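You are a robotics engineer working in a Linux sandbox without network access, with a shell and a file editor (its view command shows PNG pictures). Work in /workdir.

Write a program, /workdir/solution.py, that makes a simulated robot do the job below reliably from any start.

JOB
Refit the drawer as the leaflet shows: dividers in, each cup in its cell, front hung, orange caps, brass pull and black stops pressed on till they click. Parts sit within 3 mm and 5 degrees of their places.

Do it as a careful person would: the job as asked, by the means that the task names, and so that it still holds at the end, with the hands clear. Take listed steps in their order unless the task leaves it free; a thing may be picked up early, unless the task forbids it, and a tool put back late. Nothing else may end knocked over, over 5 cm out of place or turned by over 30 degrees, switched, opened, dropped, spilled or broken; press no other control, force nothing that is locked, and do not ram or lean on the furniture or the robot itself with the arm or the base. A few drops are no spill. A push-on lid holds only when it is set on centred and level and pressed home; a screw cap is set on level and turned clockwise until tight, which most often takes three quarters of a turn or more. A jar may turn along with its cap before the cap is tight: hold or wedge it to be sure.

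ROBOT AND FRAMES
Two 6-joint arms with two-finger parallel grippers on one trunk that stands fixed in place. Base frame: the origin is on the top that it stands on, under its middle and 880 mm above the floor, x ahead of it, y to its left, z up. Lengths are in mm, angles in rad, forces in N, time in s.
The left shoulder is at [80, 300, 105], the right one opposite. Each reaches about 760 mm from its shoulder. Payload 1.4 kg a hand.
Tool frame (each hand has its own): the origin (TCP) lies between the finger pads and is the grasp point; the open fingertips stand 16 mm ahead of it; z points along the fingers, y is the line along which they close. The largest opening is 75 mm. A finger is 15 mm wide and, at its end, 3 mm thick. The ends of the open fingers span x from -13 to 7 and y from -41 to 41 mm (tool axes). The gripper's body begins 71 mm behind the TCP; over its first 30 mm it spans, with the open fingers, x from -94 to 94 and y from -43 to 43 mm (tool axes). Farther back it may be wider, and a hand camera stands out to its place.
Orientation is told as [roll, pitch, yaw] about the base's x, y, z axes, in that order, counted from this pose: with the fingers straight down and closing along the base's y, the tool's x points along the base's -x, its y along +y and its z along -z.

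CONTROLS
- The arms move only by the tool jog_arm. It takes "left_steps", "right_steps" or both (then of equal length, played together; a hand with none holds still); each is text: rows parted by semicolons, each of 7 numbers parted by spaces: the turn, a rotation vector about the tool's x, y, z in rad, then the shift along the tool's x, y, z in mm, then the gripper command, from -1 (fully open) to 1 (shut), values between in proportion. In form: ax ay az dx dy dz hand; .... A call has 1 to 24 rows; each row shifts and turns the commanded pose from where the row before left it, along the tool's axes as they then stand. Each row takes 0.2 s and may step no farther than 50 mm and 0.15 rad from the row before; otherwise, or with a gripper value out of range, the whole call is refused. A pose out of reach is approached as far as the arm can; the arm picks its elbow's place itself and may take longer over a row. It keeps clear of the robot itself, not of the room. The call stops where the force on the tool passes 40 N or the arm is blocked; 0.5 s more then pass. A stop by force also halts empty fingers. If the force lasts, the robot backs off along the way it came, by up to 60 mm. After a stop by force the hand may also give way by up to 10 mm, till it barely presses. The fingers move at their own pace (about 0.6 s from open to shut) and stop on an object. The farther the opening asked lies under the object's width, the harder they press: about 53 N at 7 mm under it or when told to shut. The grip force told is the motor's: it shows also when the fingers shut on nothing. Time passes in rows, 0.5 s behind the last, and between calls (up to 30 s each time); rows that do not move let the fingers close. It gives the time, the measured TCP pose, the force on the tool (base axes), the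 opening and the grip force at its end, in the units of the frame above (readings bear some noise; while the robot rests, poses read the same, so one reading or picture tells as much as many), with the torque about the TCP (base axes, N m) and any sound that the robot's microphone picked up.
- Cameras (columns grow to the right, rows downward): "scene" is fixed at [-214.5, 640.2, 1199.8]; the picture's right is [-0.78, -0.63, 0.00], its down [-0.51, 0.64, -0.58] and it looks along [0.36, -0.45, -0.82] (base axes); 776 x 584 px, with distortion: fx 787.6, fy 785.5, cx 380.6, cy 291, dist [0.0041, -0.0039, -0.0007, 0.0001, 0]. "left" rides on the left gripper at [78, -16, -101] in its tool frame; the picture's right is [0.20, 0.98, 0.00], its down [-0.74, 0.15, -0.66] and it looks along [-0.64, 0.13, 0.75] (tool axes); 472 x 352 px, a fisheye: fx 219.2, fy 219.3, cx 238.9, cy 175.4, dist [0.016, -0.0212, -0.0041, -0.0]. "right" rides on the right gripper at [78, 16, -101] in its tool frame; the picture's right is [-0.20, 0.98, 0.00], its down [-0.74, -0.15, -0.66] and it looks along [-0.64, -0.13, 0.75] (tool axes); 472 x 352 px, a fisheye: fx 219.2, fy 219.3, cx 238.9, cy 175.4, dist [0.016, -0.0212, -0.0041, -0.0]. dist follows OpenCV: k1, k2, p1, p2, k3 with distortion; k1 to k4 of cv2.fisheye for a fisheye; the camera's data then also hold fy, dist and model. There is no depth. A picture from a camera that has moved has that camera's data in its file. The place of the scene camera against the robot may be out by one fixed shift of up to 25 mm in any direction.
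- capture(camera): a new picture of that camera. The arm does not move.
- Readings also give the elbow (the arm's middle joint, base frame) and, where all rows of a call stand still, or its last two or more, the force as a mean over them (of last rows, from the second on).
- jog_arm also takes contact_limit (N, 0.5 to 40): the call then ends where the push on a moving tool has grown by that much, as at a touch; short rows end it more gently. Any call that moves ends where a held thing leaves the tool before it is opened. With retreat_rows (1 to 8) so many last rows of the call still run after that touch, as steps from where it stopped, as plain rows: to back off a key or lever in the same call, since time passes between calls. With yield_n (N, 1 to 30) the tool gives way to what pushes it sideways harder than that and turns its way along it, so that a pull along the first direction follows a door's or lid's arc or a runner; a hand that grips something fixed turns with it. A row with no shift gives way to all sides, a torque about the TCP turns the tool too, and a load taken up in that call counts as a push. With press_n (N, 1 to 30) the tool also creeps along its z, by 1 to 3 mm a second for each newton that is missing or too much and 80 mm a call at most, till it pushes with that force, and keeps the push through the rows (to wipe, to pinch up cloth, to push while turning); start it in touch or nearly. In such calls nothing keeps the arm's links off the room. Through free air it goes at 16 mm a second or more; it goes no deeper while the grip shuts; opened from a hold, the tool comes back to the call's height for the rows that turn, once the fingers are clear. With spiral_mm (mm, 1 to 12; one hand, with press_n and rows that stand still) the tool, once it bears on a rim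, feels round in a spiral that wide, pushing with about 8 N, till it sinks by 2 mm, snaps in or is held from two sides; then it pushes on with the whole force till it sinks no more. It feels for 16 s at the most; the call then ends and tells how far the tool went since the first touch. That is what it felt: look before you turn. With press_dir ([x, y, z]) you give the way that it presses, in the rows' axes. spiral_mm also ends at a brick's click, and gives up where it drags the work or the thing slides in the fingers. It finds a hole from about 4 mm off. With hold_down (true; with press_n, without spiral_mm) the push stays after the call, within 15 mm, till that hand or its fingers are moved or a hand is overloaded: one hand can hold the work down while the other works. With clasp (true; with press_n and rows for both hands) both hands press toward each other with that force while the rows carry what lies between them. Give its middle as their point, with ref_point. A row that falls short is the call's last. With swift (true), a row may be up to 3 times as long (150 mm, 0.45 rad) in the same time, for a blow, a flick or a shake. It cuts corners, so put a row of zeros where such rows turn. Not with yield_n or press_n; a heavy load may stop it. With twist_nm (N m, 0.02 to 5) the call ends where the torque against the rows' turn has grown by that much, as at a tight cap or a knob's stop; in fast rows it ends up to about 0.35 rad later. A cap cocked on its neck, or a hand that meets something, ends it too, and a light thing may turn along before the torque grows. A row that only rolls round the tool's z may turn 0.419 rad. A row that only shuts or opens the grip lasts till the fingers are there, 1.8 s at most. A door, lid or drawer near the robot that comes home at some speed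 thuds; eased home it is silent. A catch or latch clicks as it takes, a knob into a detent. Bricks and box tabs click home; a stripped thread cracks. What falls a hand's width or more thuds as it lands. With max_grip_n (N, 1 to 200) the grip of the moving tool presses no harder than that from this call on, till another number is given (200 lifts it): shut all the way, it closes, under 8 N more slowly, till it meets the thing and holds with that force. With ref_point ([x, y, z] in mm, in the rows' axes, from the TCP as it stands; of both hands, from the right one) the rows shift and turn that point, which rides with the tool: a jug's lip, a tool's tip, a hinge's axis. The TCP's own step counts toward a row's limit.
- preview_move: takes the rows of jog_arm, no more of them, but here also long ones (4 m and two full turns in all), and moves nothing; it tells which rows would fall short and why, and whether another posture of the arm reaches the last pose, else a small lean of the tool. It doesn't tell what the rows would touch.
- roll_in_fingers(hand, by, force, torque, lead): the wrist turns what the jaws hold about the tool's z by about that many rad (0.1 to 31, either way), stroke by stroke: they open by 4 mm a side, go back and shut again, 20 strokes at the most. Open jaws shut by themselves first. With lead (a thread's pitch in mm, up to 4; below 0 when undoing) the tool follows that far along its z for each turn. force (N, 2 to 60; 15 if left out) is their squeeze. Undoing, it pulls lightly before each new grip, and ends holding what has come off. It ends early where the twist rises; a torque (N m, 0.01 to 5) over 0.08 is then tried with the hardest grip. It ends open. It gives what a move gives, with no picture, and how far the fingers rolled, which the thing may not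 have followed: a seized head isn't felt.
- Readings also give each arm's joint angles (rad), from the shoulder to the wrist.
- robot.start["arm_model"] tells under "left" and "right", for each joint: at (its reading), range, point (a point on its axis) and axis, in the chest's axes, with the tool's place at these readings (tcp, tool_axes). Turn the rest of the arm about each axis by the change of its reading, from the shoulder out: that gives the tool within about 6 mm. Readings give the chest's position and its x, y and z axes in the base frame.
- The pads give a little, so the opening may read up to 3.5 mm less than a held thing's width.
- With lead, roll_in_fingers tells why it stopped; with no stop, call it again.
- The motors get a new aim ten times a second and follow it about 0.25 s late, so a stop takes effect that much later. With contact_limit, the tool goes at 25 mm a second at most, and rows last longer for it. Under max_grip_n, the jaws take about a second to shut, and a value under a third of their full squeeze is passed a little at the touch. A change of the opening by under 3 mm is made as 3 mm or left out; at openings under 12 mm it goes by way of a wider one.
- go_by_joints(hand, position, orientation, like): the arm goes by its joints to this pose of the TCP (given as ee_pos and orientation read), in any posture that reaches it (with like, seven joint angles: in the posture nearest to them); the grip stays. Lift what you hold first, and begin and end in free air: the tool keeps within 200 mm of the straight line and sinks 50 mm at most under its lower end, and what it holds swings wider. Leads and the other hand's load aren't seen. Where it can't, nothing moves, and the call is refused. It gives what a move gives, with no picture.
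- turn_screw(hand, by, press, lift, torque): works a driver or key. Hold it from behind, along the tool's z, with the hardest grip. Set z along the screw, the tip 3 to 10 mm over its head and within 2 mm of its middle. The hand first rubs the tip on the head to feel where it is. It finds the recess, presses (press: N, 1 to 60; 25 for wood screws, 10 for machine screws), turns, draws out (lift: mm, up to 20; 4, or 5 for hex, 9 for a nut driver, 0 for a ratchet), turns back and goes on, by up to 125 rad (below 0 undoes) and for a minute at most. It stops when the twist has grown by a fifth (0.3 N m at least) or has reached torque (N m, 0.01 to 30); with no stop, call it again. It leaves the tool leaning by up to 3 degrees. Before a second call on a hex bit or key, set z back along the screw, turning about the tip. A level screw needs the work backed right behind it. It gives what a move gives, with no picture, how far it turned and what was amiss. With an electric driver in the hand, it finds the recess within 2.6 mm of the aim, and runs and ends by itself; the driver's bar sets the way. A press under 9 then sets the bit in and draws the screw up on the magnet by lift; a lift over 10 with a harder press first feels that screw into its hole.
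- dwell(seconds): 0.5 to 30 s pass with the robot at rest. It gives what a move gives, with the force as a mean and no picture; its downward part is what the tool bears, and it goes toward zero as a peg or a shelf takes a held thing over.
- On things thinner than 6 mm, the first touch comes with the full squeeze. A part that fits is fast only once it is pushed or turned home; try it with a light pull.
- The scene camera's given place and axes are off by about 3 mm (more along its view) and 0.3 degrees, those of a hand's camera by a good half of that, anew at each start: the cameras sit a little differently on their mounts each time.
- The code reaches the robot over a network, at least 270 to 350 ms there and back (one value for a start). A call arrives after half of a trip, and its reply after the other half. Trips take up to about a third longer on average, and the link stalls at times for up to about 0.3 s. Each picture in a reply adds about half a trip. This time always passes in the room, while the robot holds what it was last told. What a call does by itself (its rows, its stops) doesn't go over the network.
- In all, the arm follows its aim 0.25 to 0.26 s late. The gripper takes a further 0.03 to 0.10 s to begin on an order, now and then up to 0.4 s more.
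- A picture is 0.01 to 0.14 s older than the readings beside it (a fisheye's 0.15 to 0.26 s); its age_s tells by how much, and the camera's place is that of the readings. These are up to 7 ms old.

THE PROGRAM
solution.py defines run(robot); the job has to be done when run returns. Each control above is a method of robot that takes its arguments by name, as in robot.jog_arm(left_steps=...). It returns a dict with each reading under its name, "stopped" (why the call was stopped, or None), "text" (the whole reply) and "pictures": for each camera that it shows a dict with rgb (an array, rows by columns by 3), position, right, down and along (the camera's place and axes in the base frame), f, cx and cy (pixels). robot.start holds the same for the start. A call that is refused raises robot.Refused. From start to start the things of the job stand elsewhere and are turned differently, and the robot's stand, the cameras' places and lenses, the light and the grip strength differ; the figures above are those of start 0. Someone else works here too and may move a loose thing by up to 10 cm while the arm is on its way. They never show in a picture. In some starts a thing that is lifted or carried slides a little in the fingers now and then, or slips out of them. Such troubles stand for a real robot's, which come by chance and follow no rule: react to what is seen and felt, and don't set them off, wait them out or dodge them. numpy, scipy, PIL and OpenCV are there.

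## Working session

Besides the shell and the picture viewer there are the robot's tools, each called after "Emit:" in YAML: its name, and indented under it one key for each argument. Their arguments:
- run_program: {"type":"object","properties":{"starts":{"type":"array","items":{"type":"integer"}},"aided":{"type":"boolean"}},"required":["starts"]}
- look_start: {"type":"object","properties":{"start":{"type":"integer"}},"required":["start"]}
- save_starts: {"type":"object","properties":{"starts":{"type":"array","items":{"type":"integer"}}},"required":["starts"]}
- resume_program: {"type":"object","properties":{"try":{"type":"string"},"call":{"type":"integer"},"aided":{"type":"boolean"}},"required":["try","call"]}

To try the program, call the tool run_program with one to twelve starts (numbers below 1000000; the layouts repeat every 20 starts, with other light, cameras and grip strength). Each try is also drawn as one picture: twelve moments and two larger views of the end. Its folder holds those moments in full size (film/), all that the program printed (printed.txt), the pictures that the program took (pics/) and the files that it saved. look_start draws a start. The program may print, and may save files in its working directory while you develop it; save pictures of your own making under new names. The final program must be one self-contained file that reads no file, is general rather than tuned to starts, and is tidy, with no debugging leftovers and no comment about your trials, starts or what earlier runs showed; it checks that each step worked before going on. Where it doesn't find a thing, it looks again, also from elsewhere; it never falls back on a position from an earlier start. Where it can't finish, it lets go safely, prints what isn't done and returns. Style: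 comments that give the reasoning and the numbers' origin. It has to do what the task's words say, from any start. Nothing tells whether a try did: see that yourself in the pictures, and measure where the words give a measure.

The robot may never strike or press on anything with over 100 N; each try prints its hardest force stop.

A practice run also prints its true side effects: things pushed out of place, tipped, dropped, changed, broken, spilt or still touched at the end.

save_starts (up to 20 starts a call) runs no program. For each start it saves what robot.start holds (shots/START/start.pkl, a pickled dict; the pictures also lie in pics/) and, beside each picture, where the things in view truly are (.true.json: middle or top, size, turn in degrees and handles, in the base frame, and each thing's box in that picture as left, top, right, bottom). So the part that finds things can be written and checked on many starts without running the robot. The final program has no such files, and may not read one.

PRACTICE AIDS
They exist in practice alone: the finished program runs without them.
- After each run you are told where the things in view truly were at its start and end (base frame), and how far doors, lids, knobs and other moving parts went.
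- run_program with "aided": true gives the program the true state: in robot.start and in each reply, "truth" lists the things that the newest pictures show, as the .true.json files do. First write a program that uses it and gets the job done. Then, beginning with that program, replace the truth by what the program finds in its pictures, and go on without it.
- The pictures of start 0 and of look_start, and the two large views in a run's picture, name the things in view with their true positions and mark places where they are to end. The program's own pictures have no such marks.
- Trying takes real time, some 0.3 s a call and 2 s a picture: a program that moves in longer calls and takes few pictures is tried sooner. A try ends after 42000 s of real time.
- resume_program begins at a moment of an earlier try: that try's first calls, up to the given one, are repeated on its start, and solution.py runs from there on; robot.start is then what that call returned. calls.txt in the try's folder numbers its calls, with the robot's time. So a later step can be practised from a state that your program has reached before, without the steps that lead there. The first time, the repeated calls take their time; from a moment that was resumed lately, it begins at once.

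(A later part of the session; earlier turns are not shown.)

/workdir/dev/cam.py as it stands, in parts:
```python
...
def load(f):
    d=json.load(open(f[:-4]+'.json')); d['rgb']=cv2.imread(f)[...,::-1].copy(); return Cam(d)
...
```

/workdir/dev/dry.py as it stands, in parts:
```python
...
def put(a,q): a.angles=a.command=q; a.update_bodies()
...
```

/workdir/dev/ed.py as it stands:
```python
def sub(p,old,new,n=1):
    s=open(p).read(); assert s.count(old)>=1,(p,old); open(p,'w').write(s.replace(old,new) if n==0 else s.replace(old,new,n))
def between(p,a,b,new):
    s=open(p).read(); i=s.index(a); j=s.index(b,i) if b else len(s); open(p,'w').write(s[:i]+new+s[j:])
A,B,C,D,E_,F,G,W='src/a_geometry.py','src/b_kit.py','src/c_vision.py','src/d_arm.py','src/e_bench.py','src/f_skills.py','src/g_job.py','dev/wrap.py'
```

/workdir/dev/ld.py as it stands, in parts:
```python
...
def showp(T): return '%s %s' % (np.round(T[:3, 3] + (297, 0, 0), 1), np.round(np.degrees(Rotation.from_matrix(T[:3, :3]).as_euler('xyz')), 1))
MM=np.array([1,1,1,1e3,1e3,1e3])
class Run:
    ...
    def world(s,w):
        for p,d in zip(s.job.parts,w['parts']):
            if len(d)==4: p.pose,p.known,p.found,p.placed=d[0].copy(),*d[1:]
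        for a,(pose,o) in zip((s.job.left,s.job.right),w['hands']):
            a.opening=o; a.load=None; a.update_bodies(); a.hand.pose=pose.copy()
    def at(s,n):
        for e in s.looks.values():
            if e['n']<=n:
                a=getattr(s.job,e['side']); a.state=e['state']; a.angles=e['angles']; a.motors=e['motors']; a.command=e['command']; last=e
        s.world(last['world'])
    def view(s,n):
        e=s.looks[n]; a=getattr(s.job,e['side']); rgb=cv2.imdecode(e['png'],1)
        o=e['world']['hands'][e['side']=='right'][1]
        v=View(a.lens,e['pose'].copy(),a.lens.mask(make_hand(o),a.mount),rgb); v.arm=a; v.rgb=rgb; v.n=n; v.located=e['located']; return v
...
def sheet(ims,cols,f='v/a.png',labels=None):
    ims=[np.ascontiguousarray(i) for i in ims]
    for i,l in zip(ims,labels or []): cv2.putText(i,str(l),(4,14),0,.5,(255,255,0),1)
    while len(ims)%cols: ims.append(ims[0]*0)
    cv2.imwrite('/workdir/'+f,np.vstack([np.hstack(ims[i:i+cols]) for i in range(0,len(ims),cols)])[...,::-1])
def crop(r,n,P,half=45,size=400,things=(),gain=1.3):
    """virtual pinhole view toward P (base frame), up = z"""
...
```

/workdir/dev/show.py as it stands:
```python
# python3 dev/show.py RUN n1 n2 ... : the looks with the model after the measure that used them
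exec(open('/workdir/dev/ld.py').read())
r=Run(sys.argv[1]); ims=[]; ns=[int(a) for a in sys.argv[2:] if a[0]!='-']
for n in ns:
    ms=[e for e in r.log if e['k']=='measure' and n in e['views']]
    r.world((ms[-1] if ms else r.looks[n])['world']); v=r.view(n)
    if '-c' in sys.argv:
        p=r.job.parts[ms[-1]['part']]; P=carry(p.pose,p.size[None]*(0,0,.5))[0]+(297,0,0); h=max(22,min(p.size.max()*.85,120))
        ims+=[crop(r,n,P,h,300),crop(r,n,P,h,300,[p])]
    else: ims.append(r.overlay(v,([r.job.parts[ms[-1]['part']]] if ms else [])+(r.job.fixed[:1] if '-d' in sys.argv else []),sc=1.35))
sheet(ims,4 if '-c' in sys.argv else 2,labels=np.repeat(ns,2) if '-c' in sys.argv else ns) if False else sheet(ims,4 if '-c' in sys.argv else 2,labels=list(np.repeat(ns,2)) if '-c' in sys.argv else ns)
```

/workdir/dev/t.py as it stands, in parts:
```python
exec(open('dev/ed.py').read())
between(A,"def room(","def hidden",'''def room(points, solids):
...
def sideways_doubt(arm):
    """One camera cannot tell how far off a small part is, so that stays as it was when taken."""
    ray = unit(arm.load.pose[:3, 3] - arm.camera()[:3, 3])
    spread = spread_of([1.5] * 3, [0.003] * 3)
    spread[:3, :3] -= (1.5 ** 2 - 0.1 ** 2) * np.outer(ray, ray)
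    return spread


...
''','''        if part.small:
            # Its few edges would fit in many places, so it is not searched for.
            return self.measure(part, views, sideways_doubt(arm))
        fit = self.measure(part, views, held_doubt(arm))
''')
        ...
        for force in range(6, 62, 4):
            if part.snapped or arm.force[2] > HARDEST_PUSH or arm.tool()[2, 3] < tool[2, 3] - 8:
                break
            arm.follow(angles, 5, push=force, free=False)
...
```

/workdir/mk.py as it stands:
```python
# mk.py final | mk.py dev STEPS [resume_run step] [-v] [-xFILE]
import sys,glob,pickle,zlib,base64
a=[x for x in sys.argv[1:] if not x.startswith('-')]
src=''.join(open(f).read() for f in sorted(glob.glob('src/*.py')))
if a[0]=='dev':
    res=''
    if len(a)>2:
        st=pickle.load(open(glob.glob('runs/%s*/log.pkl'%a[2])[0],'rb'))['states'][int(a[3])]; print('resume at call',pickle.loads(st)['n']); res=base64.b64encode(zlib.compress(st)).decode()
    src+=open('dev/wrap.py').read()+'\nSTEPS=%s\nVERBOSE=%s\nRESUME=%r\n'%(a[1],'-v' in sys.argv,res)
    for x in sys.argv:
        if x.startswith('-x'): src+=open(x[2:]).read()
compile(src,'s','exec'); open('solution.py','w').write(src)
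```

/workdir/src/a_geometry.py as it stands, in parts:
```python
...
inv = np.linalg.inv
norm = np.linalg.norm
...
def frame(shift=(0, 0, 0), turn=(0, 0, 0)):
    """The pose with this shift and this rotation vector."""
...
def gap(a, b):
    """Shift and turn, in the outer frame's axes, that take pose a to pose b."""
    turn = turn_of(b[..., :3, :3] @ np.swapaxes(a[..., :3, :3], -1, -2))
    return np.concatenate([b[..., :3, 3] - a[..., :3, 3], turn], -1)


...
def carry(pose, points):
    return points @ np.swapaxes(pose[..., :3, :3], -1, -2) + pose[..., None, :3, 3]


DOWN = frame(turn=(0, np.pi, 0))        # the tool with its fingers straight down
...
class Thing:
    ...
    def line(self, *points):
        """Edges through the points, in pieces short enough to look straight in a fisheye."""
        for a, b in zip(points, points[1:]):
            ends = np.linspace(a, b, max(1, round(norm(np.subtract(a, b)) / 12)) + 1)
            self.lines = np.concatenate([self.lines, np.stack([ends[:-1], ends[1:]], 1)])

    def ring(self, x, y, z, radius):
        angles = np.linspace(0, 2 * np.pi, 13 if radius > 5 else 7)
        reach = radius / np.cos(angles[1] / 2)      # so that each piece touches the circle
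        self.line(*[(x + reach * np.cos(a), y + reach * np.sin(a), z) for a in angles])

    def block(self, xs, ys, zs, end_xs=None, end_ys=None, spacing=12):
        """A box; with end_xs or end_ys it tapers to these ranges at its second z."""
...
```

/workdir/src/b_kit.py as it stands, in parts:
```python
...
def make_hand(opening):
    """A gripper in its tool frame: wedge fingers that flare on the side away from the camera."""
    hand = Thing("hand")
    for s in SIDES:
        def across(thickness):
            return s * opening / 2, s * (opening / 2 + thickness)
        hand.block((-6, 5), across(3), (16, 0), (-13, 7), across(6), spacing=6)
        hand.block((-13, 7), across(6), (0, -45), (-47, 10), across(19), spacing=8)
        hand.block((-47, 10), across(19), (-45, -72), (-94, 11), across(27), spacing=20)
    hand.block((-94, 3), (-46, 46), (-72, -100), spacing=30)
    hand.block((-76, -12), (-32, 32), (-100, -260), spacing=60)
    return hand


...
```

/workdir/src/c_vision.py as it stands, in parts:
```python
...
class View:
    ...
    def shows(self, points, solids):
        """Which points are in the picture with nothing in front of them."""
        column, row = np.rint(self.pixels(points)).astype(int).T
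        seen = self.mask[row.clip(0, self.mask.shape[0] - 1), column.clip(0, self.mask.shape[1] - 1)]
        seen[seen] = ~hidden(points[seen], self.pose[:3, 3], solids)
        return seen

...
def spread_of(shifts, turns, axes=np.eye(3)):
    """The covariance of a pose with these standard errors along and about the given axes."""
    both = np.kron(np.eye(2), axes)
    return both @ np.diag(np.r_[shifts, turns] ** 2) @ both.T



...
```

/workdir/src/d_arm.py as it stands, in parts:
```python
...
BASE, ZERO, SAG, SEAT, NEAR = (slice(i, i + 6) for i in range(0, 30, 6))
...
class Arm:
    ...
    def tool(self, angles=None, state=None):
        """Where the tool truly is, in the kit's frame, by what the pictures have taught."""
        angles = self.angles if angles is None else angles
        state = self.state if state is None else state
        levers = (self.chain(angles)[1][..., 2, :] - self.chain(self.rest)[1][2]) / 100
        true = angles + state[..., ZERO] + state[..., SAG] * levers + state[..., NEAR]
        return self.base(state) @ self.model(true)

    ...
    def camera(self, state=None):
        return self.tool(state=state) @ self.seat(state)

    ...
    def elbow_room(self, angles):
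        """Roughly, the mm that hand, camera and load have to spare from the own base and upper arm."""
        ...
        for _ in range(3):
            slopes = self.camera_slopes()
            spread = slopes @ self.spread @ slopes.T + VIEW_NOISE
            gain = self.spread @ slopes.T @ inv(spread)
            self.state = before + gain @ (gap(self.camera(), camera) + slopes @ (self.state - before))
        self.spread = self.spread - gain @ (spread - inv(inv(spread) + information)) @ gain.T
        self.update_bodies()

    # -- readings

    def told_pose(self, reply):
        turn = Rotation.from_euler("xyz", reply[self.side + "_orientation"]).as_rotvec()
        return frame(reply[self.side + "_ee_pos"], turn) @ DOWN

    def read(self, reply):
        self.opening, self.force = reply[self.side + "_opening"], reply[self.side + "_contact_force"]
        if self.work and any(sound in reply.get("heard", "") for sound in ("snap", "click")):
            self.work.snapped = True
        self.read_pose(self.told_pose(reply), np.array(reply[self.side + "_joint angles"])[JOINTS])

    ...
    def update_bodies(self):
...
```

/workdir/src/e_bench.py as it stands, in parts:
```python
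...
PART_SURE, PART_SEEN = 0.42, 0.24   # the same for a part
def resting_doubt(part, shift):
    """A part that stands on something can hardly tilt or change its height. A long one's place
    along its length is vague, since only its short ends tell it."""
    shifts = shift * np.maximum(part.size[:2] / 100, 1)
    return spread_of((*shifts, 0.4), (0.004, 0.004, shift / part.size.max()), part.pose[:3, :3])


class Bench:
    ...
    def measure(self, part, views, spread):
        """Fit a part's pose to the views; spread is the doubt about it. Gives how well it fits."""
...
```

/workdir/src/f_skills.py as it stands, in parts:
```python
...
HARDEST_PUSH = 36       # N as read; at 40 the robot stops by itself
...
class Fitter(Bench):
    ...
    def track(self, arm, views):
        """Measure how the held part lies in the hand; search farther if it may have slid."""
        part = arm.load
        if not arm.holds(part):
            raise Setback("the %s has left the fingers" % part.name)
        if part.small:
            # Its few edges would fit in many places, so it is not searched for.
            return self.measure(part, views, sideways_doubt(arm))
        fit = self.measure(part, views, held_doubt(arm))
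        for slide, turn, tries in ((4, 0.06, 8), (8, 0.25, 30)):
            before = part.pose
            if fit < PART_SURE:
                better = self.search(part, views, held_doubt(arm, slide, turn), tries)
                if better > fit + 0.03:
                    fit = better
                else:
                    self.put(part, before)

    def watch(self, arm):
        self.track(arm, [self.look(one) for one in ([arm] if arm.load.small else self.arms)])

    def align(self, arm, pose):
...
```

```bash
cd /workdir; cat > dev/t4.py <<'E'
exec(open('/workdir/dev/ld.py').read())
r=Run(sys.argv[1]); a,b=int(sys.argv[2]),int(sys.argv[3])
for e in r.log:
    if a<=e['n']<=b:
        if e['k']=='follow':
            r.at(e['n']); arm=getattr(r.job,e['side'])
            print(e['n'],'follow',e['side'][0],'aim',showp(arm.tool(e['aim'])@DOWN),'err',gap(arm.tool(e['aim']),arm.tool(e['q1']))*MM,'dq',np.round((e['q1']-e['aim'])*1e3).astype(int),'lead',np.round((e['c1']-e['aim'])*1e3).astype(int),'q',e['aim'],'er %.0f'%arm.elbow_room(e['aim']))
        elif e['k']=='jog_arm':
            s=e['side'][0].split('_')[0]; print(e['n'],'   F',e['r'][s+'_contact_force'],e['r'][s+'_ee_pos'],e['r'][s+'_opening'])
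E
OMP_NUM_THREADS=1 python3 dev/t4.py 024_start56 364 372;  OMP_NUM_THREADS=1 python3 dev/t4.py 024_start55 84 92; grep -n "^\[\(36[4-9]\|37[01]\) " runs/024_start56*/out.txt | cut -c1-200; grep -n "^\[\(8[4-9]\|9[01]\) " runs/024_start55*/out.txt | cut -c1-200
```

```text
364    F [0.2, -0.2, -0.1] [305.5, 304.1, 165.3] 38.0
366    F [0.7, 1.1, 1.5] [74.7, 72.8, 59.7] 38.0
366 follow l aim [88.1 86.5 50.1] [ 0.2 -0.5 -6.4] err [ 0.69 -0.24 -0.14 -0.46 -4.81 -3.13] dq [ 1  0 -1 -2  5 -2] lead [  7  15  12  -9  12 -14] q [ 1.29 -0.15  2.23  1.    1.53  1.19] er 91
367    F [-1.0, -0.6, 1.2] [76.0, 73.0, 45.9] 38.0
367 follow l aim [88.1 86.5 36.1] [ 0.2 -0.5 -6.4] err [ 0.77 -0.08  0.1  -1.91 -0.23 -1.01] dq [-3 -1  0 -1  0 -4] lead [-11  15  12  -9  12 -14] q [ 1.29 -0.13  2.27  0.94  1.53  1.19] er 89
369    F [-5.9, -1.4, 15.3] [74.9, 71.6, 38.3] 37.8
369 follow l aim [88.7 85.3 20. ] [  0.2  -0.3 -15.4] err [ -0.07  -1.25   9.24  -1.08 -12.31  -1.48] dq [ 10 -15 -28  39  12   8] lead [ -7  15  12  -8  13 -10] q [ 1.3  -0.08  2.3   0.86  1.52  1.04] er 87
370    F [-1.4, -1.4, 4.2] [74.4, 70.9, 38.8] 37.8
371    F [-0.4, 1.0, 1.8] [74.7, 69.8, 38.7] 0.0
372    F [-0.8, 0.6, -2.3] [77.5, 73.2, 140.0] 0.0
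372 follow l aim [ 89.   82.6 135. ] [ -0.   -1.2 -15.4] err [ 1.09  1.56 -4.72  7.51  1.88 -1.8 ] dq [ -6   2  18 -12   0  -8] lead [-12 -11  -3   1  -6 -14] q [ 1.31 -0.16  1.9   1.33  1.53  1.04] er 106
85    F [1.5, 1.0, 1.0] [195.4, -210.0, 64.3] 38.0
85 follow r aim [ 192.7 -215.    64.4] [-0.  -8.5 88.1] err [ 1.6  -0.55  1.19  4.25 -3.93 -3.05] dq [-10  -3  -3   1  -1  -7] lead [  9 -14  13 -11 -10  -9] q [ 0.69 -0.43  2.39  1.06  1.46 -0.87] er 28
86    F [-0.3, 0.1, 1.1] [195.4, -211.3, 47.1] 38.0
86 follow r aim [ 192.7 -215.    50.4] [-0.  -8.5 88.1] err [ 0.97 -0.59 -1.77 -6.99  3.65 -3.69] dq [-3 12  1 -5  3  0] lead [ -9  19  13 -11  15  -9] q [ 0.69 -0.42  2.44  1.    1.46 -0.87] er 23
88    F [-2.7, -3.6, 14.5] [196.4, -210.3, 45.0] 37.6
89    F [-3.5, -3.4, 15.6] [196.4, -210.3, 44.9] 37.6
89 follow r aim [ 193.3 -214.4   34.4] [ -0.   -8.6 111.3] err [ 1.07 -0.87 11.77  4.98 -5.22  1.17] dq [ -9 -21 -37  51  -1 -10] lead [-5  8 12 -6 12 -9] q [ 0.71 -0.41  2.5   0.98  1.44 -1.24] er 25
90    F [-1.6, -2.0, 4.7] [196.2, -209.2, 46.6] 37.8
91    F [-0.1, -0.5, 3.2] [196.6, -209.0, 46.8] 0.0
92    F [-1.3, -0.5, -2.6] [196.5, -211.0, 127.7] 0.0
92 follow r aim [ 195.6 -214.3  135. ] [ -0.8  -8.8 111.4] err [ -0.79  -1.05  -6.1  -15.28  17.85  -1.8 ] dq [-1 15 16 -7  0  0] lead [ 0 19 -5  3  0 -3] q [ 0.7  -0.45  2.12  1.38  1.44 -1.26] er 65
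354:[364 634s]  opening l 38 -> 38.0
355:[365 634s]  route l to [88.1 86.5 50.1] [ 0.2 -0.5 -6.4] ok
356:[368 642s]  look l [0.5] 1 innov [ 0.07 -1.15 -0.11  4.67 -4.85 -0.8 ]
357:[368 642s]  search black stop 1 fit 0.56 moved [   0.53   -1.13   -0.64    1.37    3.32 -156.25] at [88.8 85.4 -0.5] [-0.1 -0.3 44.6]
358:[371 650s]  opening l 0 -> 0.0
359:[371 650s] SETBACK the fingers missed the black stop
73:[84 130s]  route r to [ 192.7 -215.    64.4] [-0.  -8.5 88.1] ok
74:[87 137s]  look r [0.44] 1 innov [ 0.48 -0.65  0.06  1.33  1.92  5.33]
75:[87 137s]  search black stop 1 fit 0.67 moved [ -0.09   0.58  -0.39   1.48   0.73 404.05] at [ 192.7 -212.8   14. ] [-0.  -0.  21.3]
76:[91 148s]  opening r 0 -> 0.0
77:[91 148s] SETBACK the fingers missed the black stop
```

```bash
cd /workdir; python3 dev/show.py 024_start56 354 368 391 414 -d; cp v/a.png v/b.png; python3 dev/show.py 024_start55 87 -d; python3 -c "
import cv2,numpy as np
a=cv2.imread('v/a.png');b=cv2.imread('v/b.png');cv2.imwrite('v/a.png',np.vstack([b,a]))"; ls runs/024_start56*/film
```

```text
00_0s.png
01_32s.png
02_71s.png
03_121s.png
04_180s.png
05_253s.png
06_355s.png
07_500s.png
08_688s.png
09_807s.png
10_944s.png
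11_1097s.png
```

View /workdir/v/a.png

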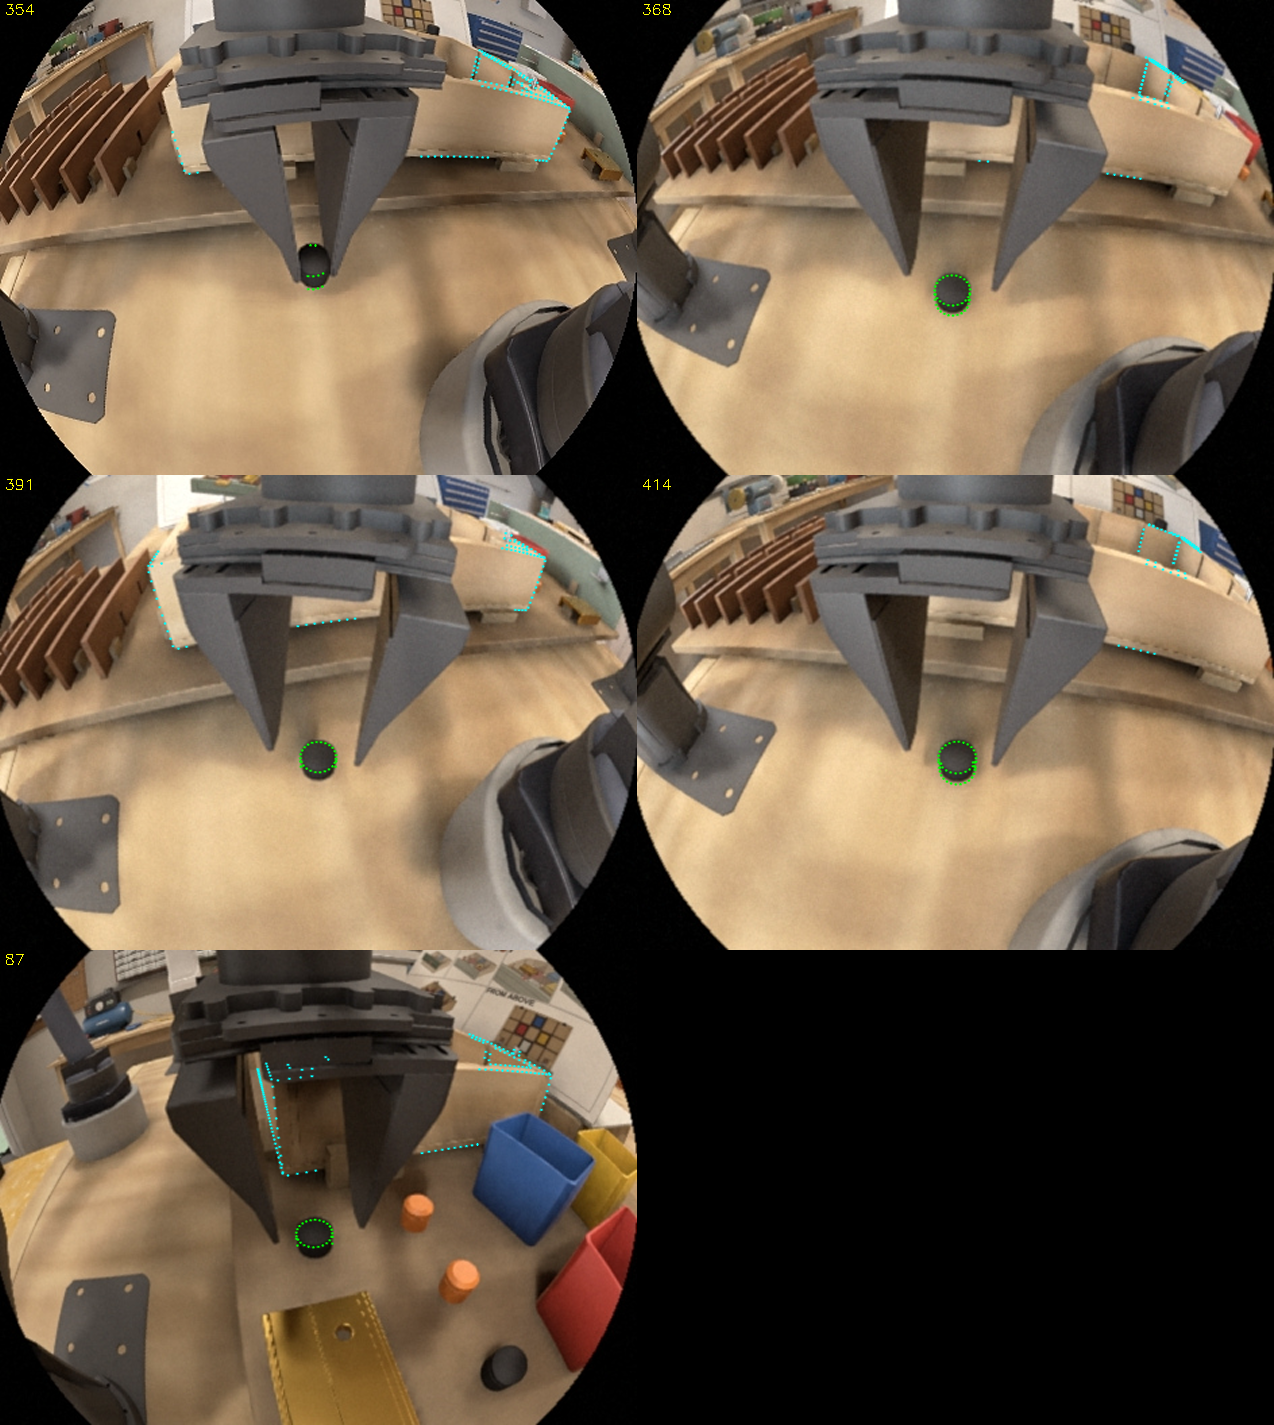

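```bash
cd /workdir; cat > dev/t5.py <<'E'
exec(open('/workdir/dev/ld.py').read())
c=[]
for name in ('023_start54','023_start58','023_start55'):
  r=Run(name)
  for n,e in r.looks.items():
    if not e['located']: continue
    k=int(e['side']=='left'); pose,o=e['world']['hands'][k]
    d=(inv(pose)@e['pose'])[:3,3]-(-40,0,-40)
    if norm(d)<330:
        v=r.view(n)
        if v.shows(carry(pose,np.array([(0,0,10),(-94,0,-72),(-40,0,-40.)])),np.zeros((0,6,4))).all(): c.append((abs(d[1])/norm(d),r,n,pose,o,d))
c.sort(key=lambda x:-x[0]); ims=[];labs=[]
for q,r,n,pose,o,d in c[:12:2]:
    r.world(r.looks[n]['world']); h=make_hand(o); h.pose=pose
    for cs in h.corners:
        cs=cs.reshape(2,2,2,3)
        for ax in range(3):
            f=np.moveaxis(cs,ax,0).reshape(2,4,3)
            for a,b in zip(*f): h.line(a,b)
    h.solids=lambda: np.zeros((0,6,4))
    ims.append(crop(r,n,carry(pose,np.array([[-40,0,-45.]]))[0]+(297,0,0),80,420,[h],gain=1.8)); labs.append('%d o%d %s'%(n,o,d.round()))
sheet(ims,3,labels=labs)
E
OMP_NUM_THREADS=1 python3 dev/t5.py
```

```text
(no output)
```

View /workdir/v/a.png

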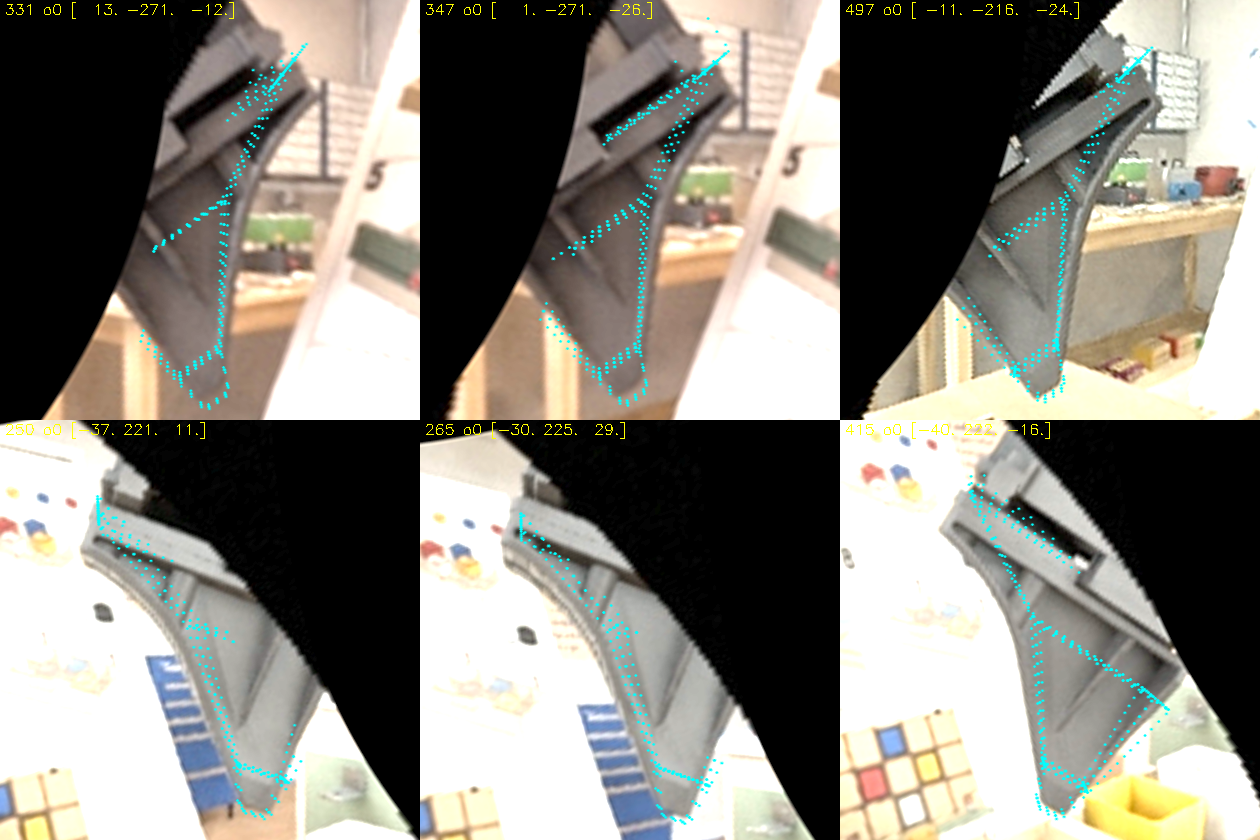

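```bash
cd /workdir; cp -r src src_bak4; python3 - <<'E'
exec(open('dev/ed.py').read())
sub(B,'''    """A gripper in its tool frame: wedge fingers that flare on the side away from the camera."""''',
'''    """A gripper in its tool frame. Its wedge fingers flare on the side away from the camera;
    the hollow of that flare counts as filled."""''')
sub(B,'''        hand.block((-6, 5), across(3), (16, 0), (-13, 7), across(6), spacing=6)
        hand.block((-13, 7), across(6), (0, -45), (-47, 10), across(19), spacing=8)
        hand.block((-47, 10), across(19), (-45, -72), (-94, 11), across(27), spacing=20)
''','''        hand.block((-5, 5), across(3), (16, 0), (-23, 7), across(6), spacing=6)
        hand.block((-23, 7), across(6), (0, -59), (-94, 10), across(23), spacing=8)
        hand.block((-94, 10), across(23), (-59, -72), (-94, 11), across(27), spacing=20)
''')
sub(A,'''np.linspace(0, 2 * np.pi, 13 if radius > 5 else 7)''','''np.linspace(0, 2 * np.pi, 19 if radius > 5 else 7)''')
sub(E_,'''    along its length is vague, since only its short ends tell it."""
    shifts = shift * np.maximum(part.size[:2] / 100, 1)
    return spread_of((*shifts, 0.4), (0.004, 0.004, shift / part.size.max()), part.pose[:3, :3])''',
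'''    along its length is vague, since only its short ends tell it. A round one's turn is left as it is."""
    shifts = shift * np.maximum(part.size[:2] / 100, 1)
    turn = shift / part.size.max() if len(part.turns) <= 2 else 0.001
    return spread_of((*shifts, 0.4), (0.004, 0.004, turn), part.pose[:3, :3])''')
sub(D,'''    # -- readings
''','''    def learn_seat(self):
        """The pads hold a part in their middle. Where it seems to be off, the camera's seat is."""
        slopes = np.zeros(30)
        slopes[SEAT][:3] = self.mount[1, :3]
        pull = self.spread @ slopes
        gain = pull / (slopes @ pull + 0.6 ** 2)        # one picture tells it to about 0.6 mm
        self.state = self.state - gain * (self.in_hand @ self.grip.pose)[1, 3]
        self.spread = self.spread - np.outer(gain, pull)
        self.in_hand = inv(self.tool()) @ self.load.pose
        self.update_bodies()

    # -- readings
''')
sub(F,'''            # Its few edges would fit in many places, so it is not searched for.
            return self.measure(part, views, sideways_doubt(arm))
''','''            # Its few edges would fit in many places, so it is not searched for, and it is
            # kept in the pads' middle.
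            self.measure(part, views, sideways_doubt(arm))
            arm.learn_seat()
            middle = frame((0, -(arm.in_hand @ arm.grip.pose)[1, 3], 0))
            return self.put(part, arm.hand.pose @ middle @ arm.in_hand)
''')
sub(F,'''                else:
                    self.put(part, before)
''','''                else:
                    self.put(part, before)
        if fit > PART_SURE and len(views) > 1:
            arm.learn_seat()
''')
sub(F,'''            if part.snapped or arm.force[2] > HARDEST_PUSH or arm.tool()[2, 3] < tool[2, 3] - 8:
''','''            # The links bend by about 1 mm for each 4 N; deeper than that, the tips have slid off.
            slid = arm.tool()[2, 3] < tool[2, 3] - 7 - force / 4
            if part.snapped or slid or arm.force[2] > HARDEST_PUSH:
''')
E
cat dev/dry.py
```

```text
# dry planning run without physics: choose moves and routes
exec(open('/workdir/dev/ld.py').read())
r=Run(sys.argv[1]); job=r.job; r.at(10**6); left=list(job.parts)
for nm,P in truth(r.dir):
    p=next((p for p in left if p.name==nm),None)
    if p: left.remove(p); p.pose=P; p.found=p.known=True; p.placed=False; p.holders.pose=P; job.fixed.append(p.holders)
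for a in job.arms: a.home=a.solve(hand_pose((0, 300 * a.sign, 160), 0, 0.1)); a.angles=a.command=a.home; a.update_bodies()
def put(a,q): a.angles=a.command=q; a.update_bodies()
def install(kind,goal):
    part = next(part for part in job.parts if part.name == kind and not part.placed)
    while not part.placed:
        t=time.time(); arm,g,pose,final=job.choose_move(part,goal,True); grip,width=g.pose,g.width; t1=time.time()-t
        line='%s %s pick %s place %s %s'%(arm.side[0],kind,showp(part.pose@grip@DOWN),showp(pose@grip@DOWN),'' if final else 'RELAY')
        arm.opening=width; put(arm,arm.solve(raised(part.pose,part.lift)@grip)); arm.load=part; arm.in_hand=inv(grip); arm.update_bodies()
        q=arm.solve((pose@part.entry[0] if final else raised(pose,part.lift))@grip); ok=[job.route(arm,q) is not None for _ in range(3)]; put(arm,q)
        print(line,ok,'%.0fs %.0fs'%(t1,time.time()-t),flush=True)
        arm.load=None; put(arm,arm.home); part.pose=pose; part.placed=final
def quick(kind,goal):
    part = next(part for part in job.parts if part.name == kind and not part.placed); part.pose=goal; part.placed=True
job.plan=dict(blue=(68.5, 0), red=(0, 60), yellow=(0, -60), white=(-68.5, 0))
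job.install=install
for i,s in enumerate(job.steps()):
    if i>int(sys.argv[2]): s()
    elif i:
        job.install=quick; s(); job.install=install
```

```bash
cd /workdir; export OMP_NUM_THREADS=1; (timeout 550 python3 dev/dry.py 023_start54 0 > /tmp/d1.txt 2>&1 &) ; timeout 550 python3 dev/dry.py 023_start59 6 > /tmp/d2.txt 2>&1; sleep 20; cat /tmp/d1.txt /tmp/d2.txt | sed -E 's/ +/ /g; s/\[ /[/g'
```

```text
l long divider pick [330. 408. 43.] [0. -14.9 0. ] place [331. 0. 57.] [0. -14.9 -90. ] [True, True, True] 0s 1s
l long divider pick [330. 371. 43.] [0. -10.3 0. ] place [263. 0. 57.] [0. -10.3 -90. ] [True, True, True] 0s 1s
l short divider pick [285. 334. 43.] [0. -30.4 0. ] place [297. -90. 57.] [0. -30.4 0. ] [True, True, True] 0s 1s
l short divider pick [285. 297. 43.] [0. -25.2 0. ] place [297. -30. 57.] [0. -25.2 0. ] [True, True, True] 0s 1s
l short divider pick [285. 260. 43.] [0. -20.1 0. ] place [297. 30. 57.] [0. -20.1 0. ] [True, True, True] 0s 0s
l short divider pick [285. 223. 43.] [0. -25.2 0. ] place [297. 90. 57.] [0. -25.2 0. ] [True, True, True] 0s 0s
r blue cup pick [310.7 -227. 72. ] [0. -25.8 0. ] place [361.2 0. 86. ] [0. -25.8 0. ] [True, True, True] 0s 0s
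r red cup pick [309.4 -309. 71.3] [0. -34.4 0. ] place [291.4 60. 85.3] [0. -34.4 0. ] [True, True, True] 0s 0s
r yellow cup pick [402.7 -244. 72. ] [0. -25.8 0. ] place [292.7 -60. 86. ] [0. -25.8 0. ] [True, True, True] 0s 0s
r white cup pick [404. -326. 72.6] [0. -17.2 0. ] place [225.5 0. 86.6] [0. -17.2 0. ] [True, True, True] 0s 1s
r front pick [340. -410.5 94. ] [0. -8.6 0. ] place [326.2 -367.7 94. ] [0. -8.6 -104.5] RELAY [True, True, True] 17s 17s
r front pick [326.2 -367.7 94. ] [-0. -8.6 75.5] place [176. 0. 107.] [0. -8.6 90. ] [True, True, True] 0s 2s
r orange cap pick [248.4 -213. 36.4] [0. -8.6 0. ] place [208.6 -126.8 109. ] [0. -8.6 30. ] [True, True, True] 0s 1s
r orange cap pick [250. -259. 36.5] [0. -0. 0.] place [94.1 83.4 20.5] [0. -0. 95.5] RELAY [True, True, True] 17s 18s
l orange cap pick [94.1 83.4 20.5] [0. -0. -84.5] place [210. 126. 109.1] [-0. -0. -30.] [True, True, True] 0s 1s
r brass pull pick [183. -293.3 38.9] [0. -8.6 90. ] place [169.2 -1.3 120.9] [0. -8.6 90. ] [True, True, True] 16s 16s
r black stop pick [247.2 -304.4 36. ] [-0. -17.2 -30. ] place [403.4 -122.8 105.8] [0. -17.2 60. ] [True, True, True] 0s 0s
r black stop pick [193. -219.2 34.6] [0. -34.4 90. ] place [88.6 -116.1 18.6] [0. -34.4 24.2] RELAY [True, True, True] 17s 18s
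l black stop pick [94.4 -111.9 20.4] [0. -8.6 -95.8] place [404.2 121.4 106.2] [0. -8.6 -60. ] [True, True, True] 0s 1s
r blue cup pick [312.6 -210.3 72. ] [0. -25.8 -38. ] place [361.2 0. 86. ] [0. -25.8 0. ] [True, True, True] 0s 0s
r red cup pick [309.4 -309. 71.3] [0. -34.4 0. ] place [291.4 60. 85.3] [0. -34.4 0. ] [True, True, True] 0s 0s
r yellow cup pick [402.7 -244. 72. ] [0. -25.8 0. ] place [292.7 -60. 86. ] [0. -25.8 0. ] [True, True, True] 0s 0s
r white cup pick [402.7 -326. 72. ] [0. -25.8 0. ] place [224.2 0. 86. ] [0. -25.8 0. ] [True, True, True] 0s 1s
r front pick [340. -410.5 94. ] [0. -8.6 0. ] place [316. -379.7 94. ] [0. -8.6 -106.1] RELAY [True, True, True] 17s 17s
r front pick [316. -379.7 94. ] [0. -8.6 73.9] place [176. 0. 107.] [0. -8.6 90. ] [True, True, True] 0s 3s
r orange cap pick [248.4 -213. 36.4] [0. -8.6 0. ] place [208.6 -126.8 109. ] [0. -8.6 30. ] [True, True, True] 0s 1s
r orange cap pick [250. -259. 36.5] [0. -0. -90.] place [92.1 78.5 20.5] [0. -0. 95.8] RELAY [True, True, True] 17s 18s
l orange cap pick [92.1 78.5 20.5] [0. -0. -84.2] place [210. 126. 109.1] [-0. -0. -30.] [True, True, True] 0s 1s
r brass pull pick [183. -293.3 38.9] [0. -8.6 90. ] place [169.2 -1.3 120.9] [0. -8.6 90. ] [True, True, True] 17s 19s
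r black stop pick [230.8 -318.6 36. ] [0. -17.2 -47. ] place [403.4 -122.8 105.8] [0. -17.2 60. ] [True, True, True] 1s 1s
r black stop pick [191.6 -212.2 36.4] [0. -8.6 -30. ] place [107.3 -51. 20.4] [0. -8.6 90.2] RELAY [True, True, True] 17s 18s
l black stop pick [108.1 -47.9 20.4] [-0. -8.6 -119.8] place [404.2 121.4 106.2] [0. -8.6 -60. ] [True, True, True] 0s 1s
```

```bash
cd /workdir; python3 mk.py dev 'range(17)'; cat dev/brief.py
```

```text
# one line per step
import sys,re,glob
for d in sorted(glob.glob('runs/%s*'%sys.argv[1])):
    try: t=open(d+'/out.txt').read()
    except: continue
    print('##',d[5:])
    for blk in re.split(r'(?=\[\d+ \d+s\] === STEP)',t)[1:]:
        m=re.match(r'\[(\d+) (\d+)s\] === STEP (\d+)',blk); 
        if m[3]=='0' and 'SETBACK' not in blk: continue
        g=re.findall(r'grip (l|r)\w+ (.*?) pick.*(final|RELAY)',blk)
        ev=[]
        for l in blk.split('\n'):
            w=l.split('] ',1)[-1].strip()
            if w.startswith('SINK'): ev.append('ok' if 'True' in w else 'NO')
            elif w.startswith('STIR'): ev.append('stir')
            elif w.startswith('SETBACK'): ev.append('{'+w[8:60]+'}')
            elif w.startswith('FIND'): ev.append('FIND')
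            elif 'heard' in w: ev.append('<'+w.split('heard:')[1][:25]+'>')
            elif w.startswith('TAMP'): ev.append('tamp')
            elif w.startswith('CHECK'): ev.append(w[5:40])
            elif w.startswith('Traceback'): ev.append('EXC')
        print(' %2s @%s %s %s | %s'%(m[3],m[1],g[0][1] if g else '',''.join(a+('' if c=='final' else '>') for a,b,c in g),' '.join(ev)))
```

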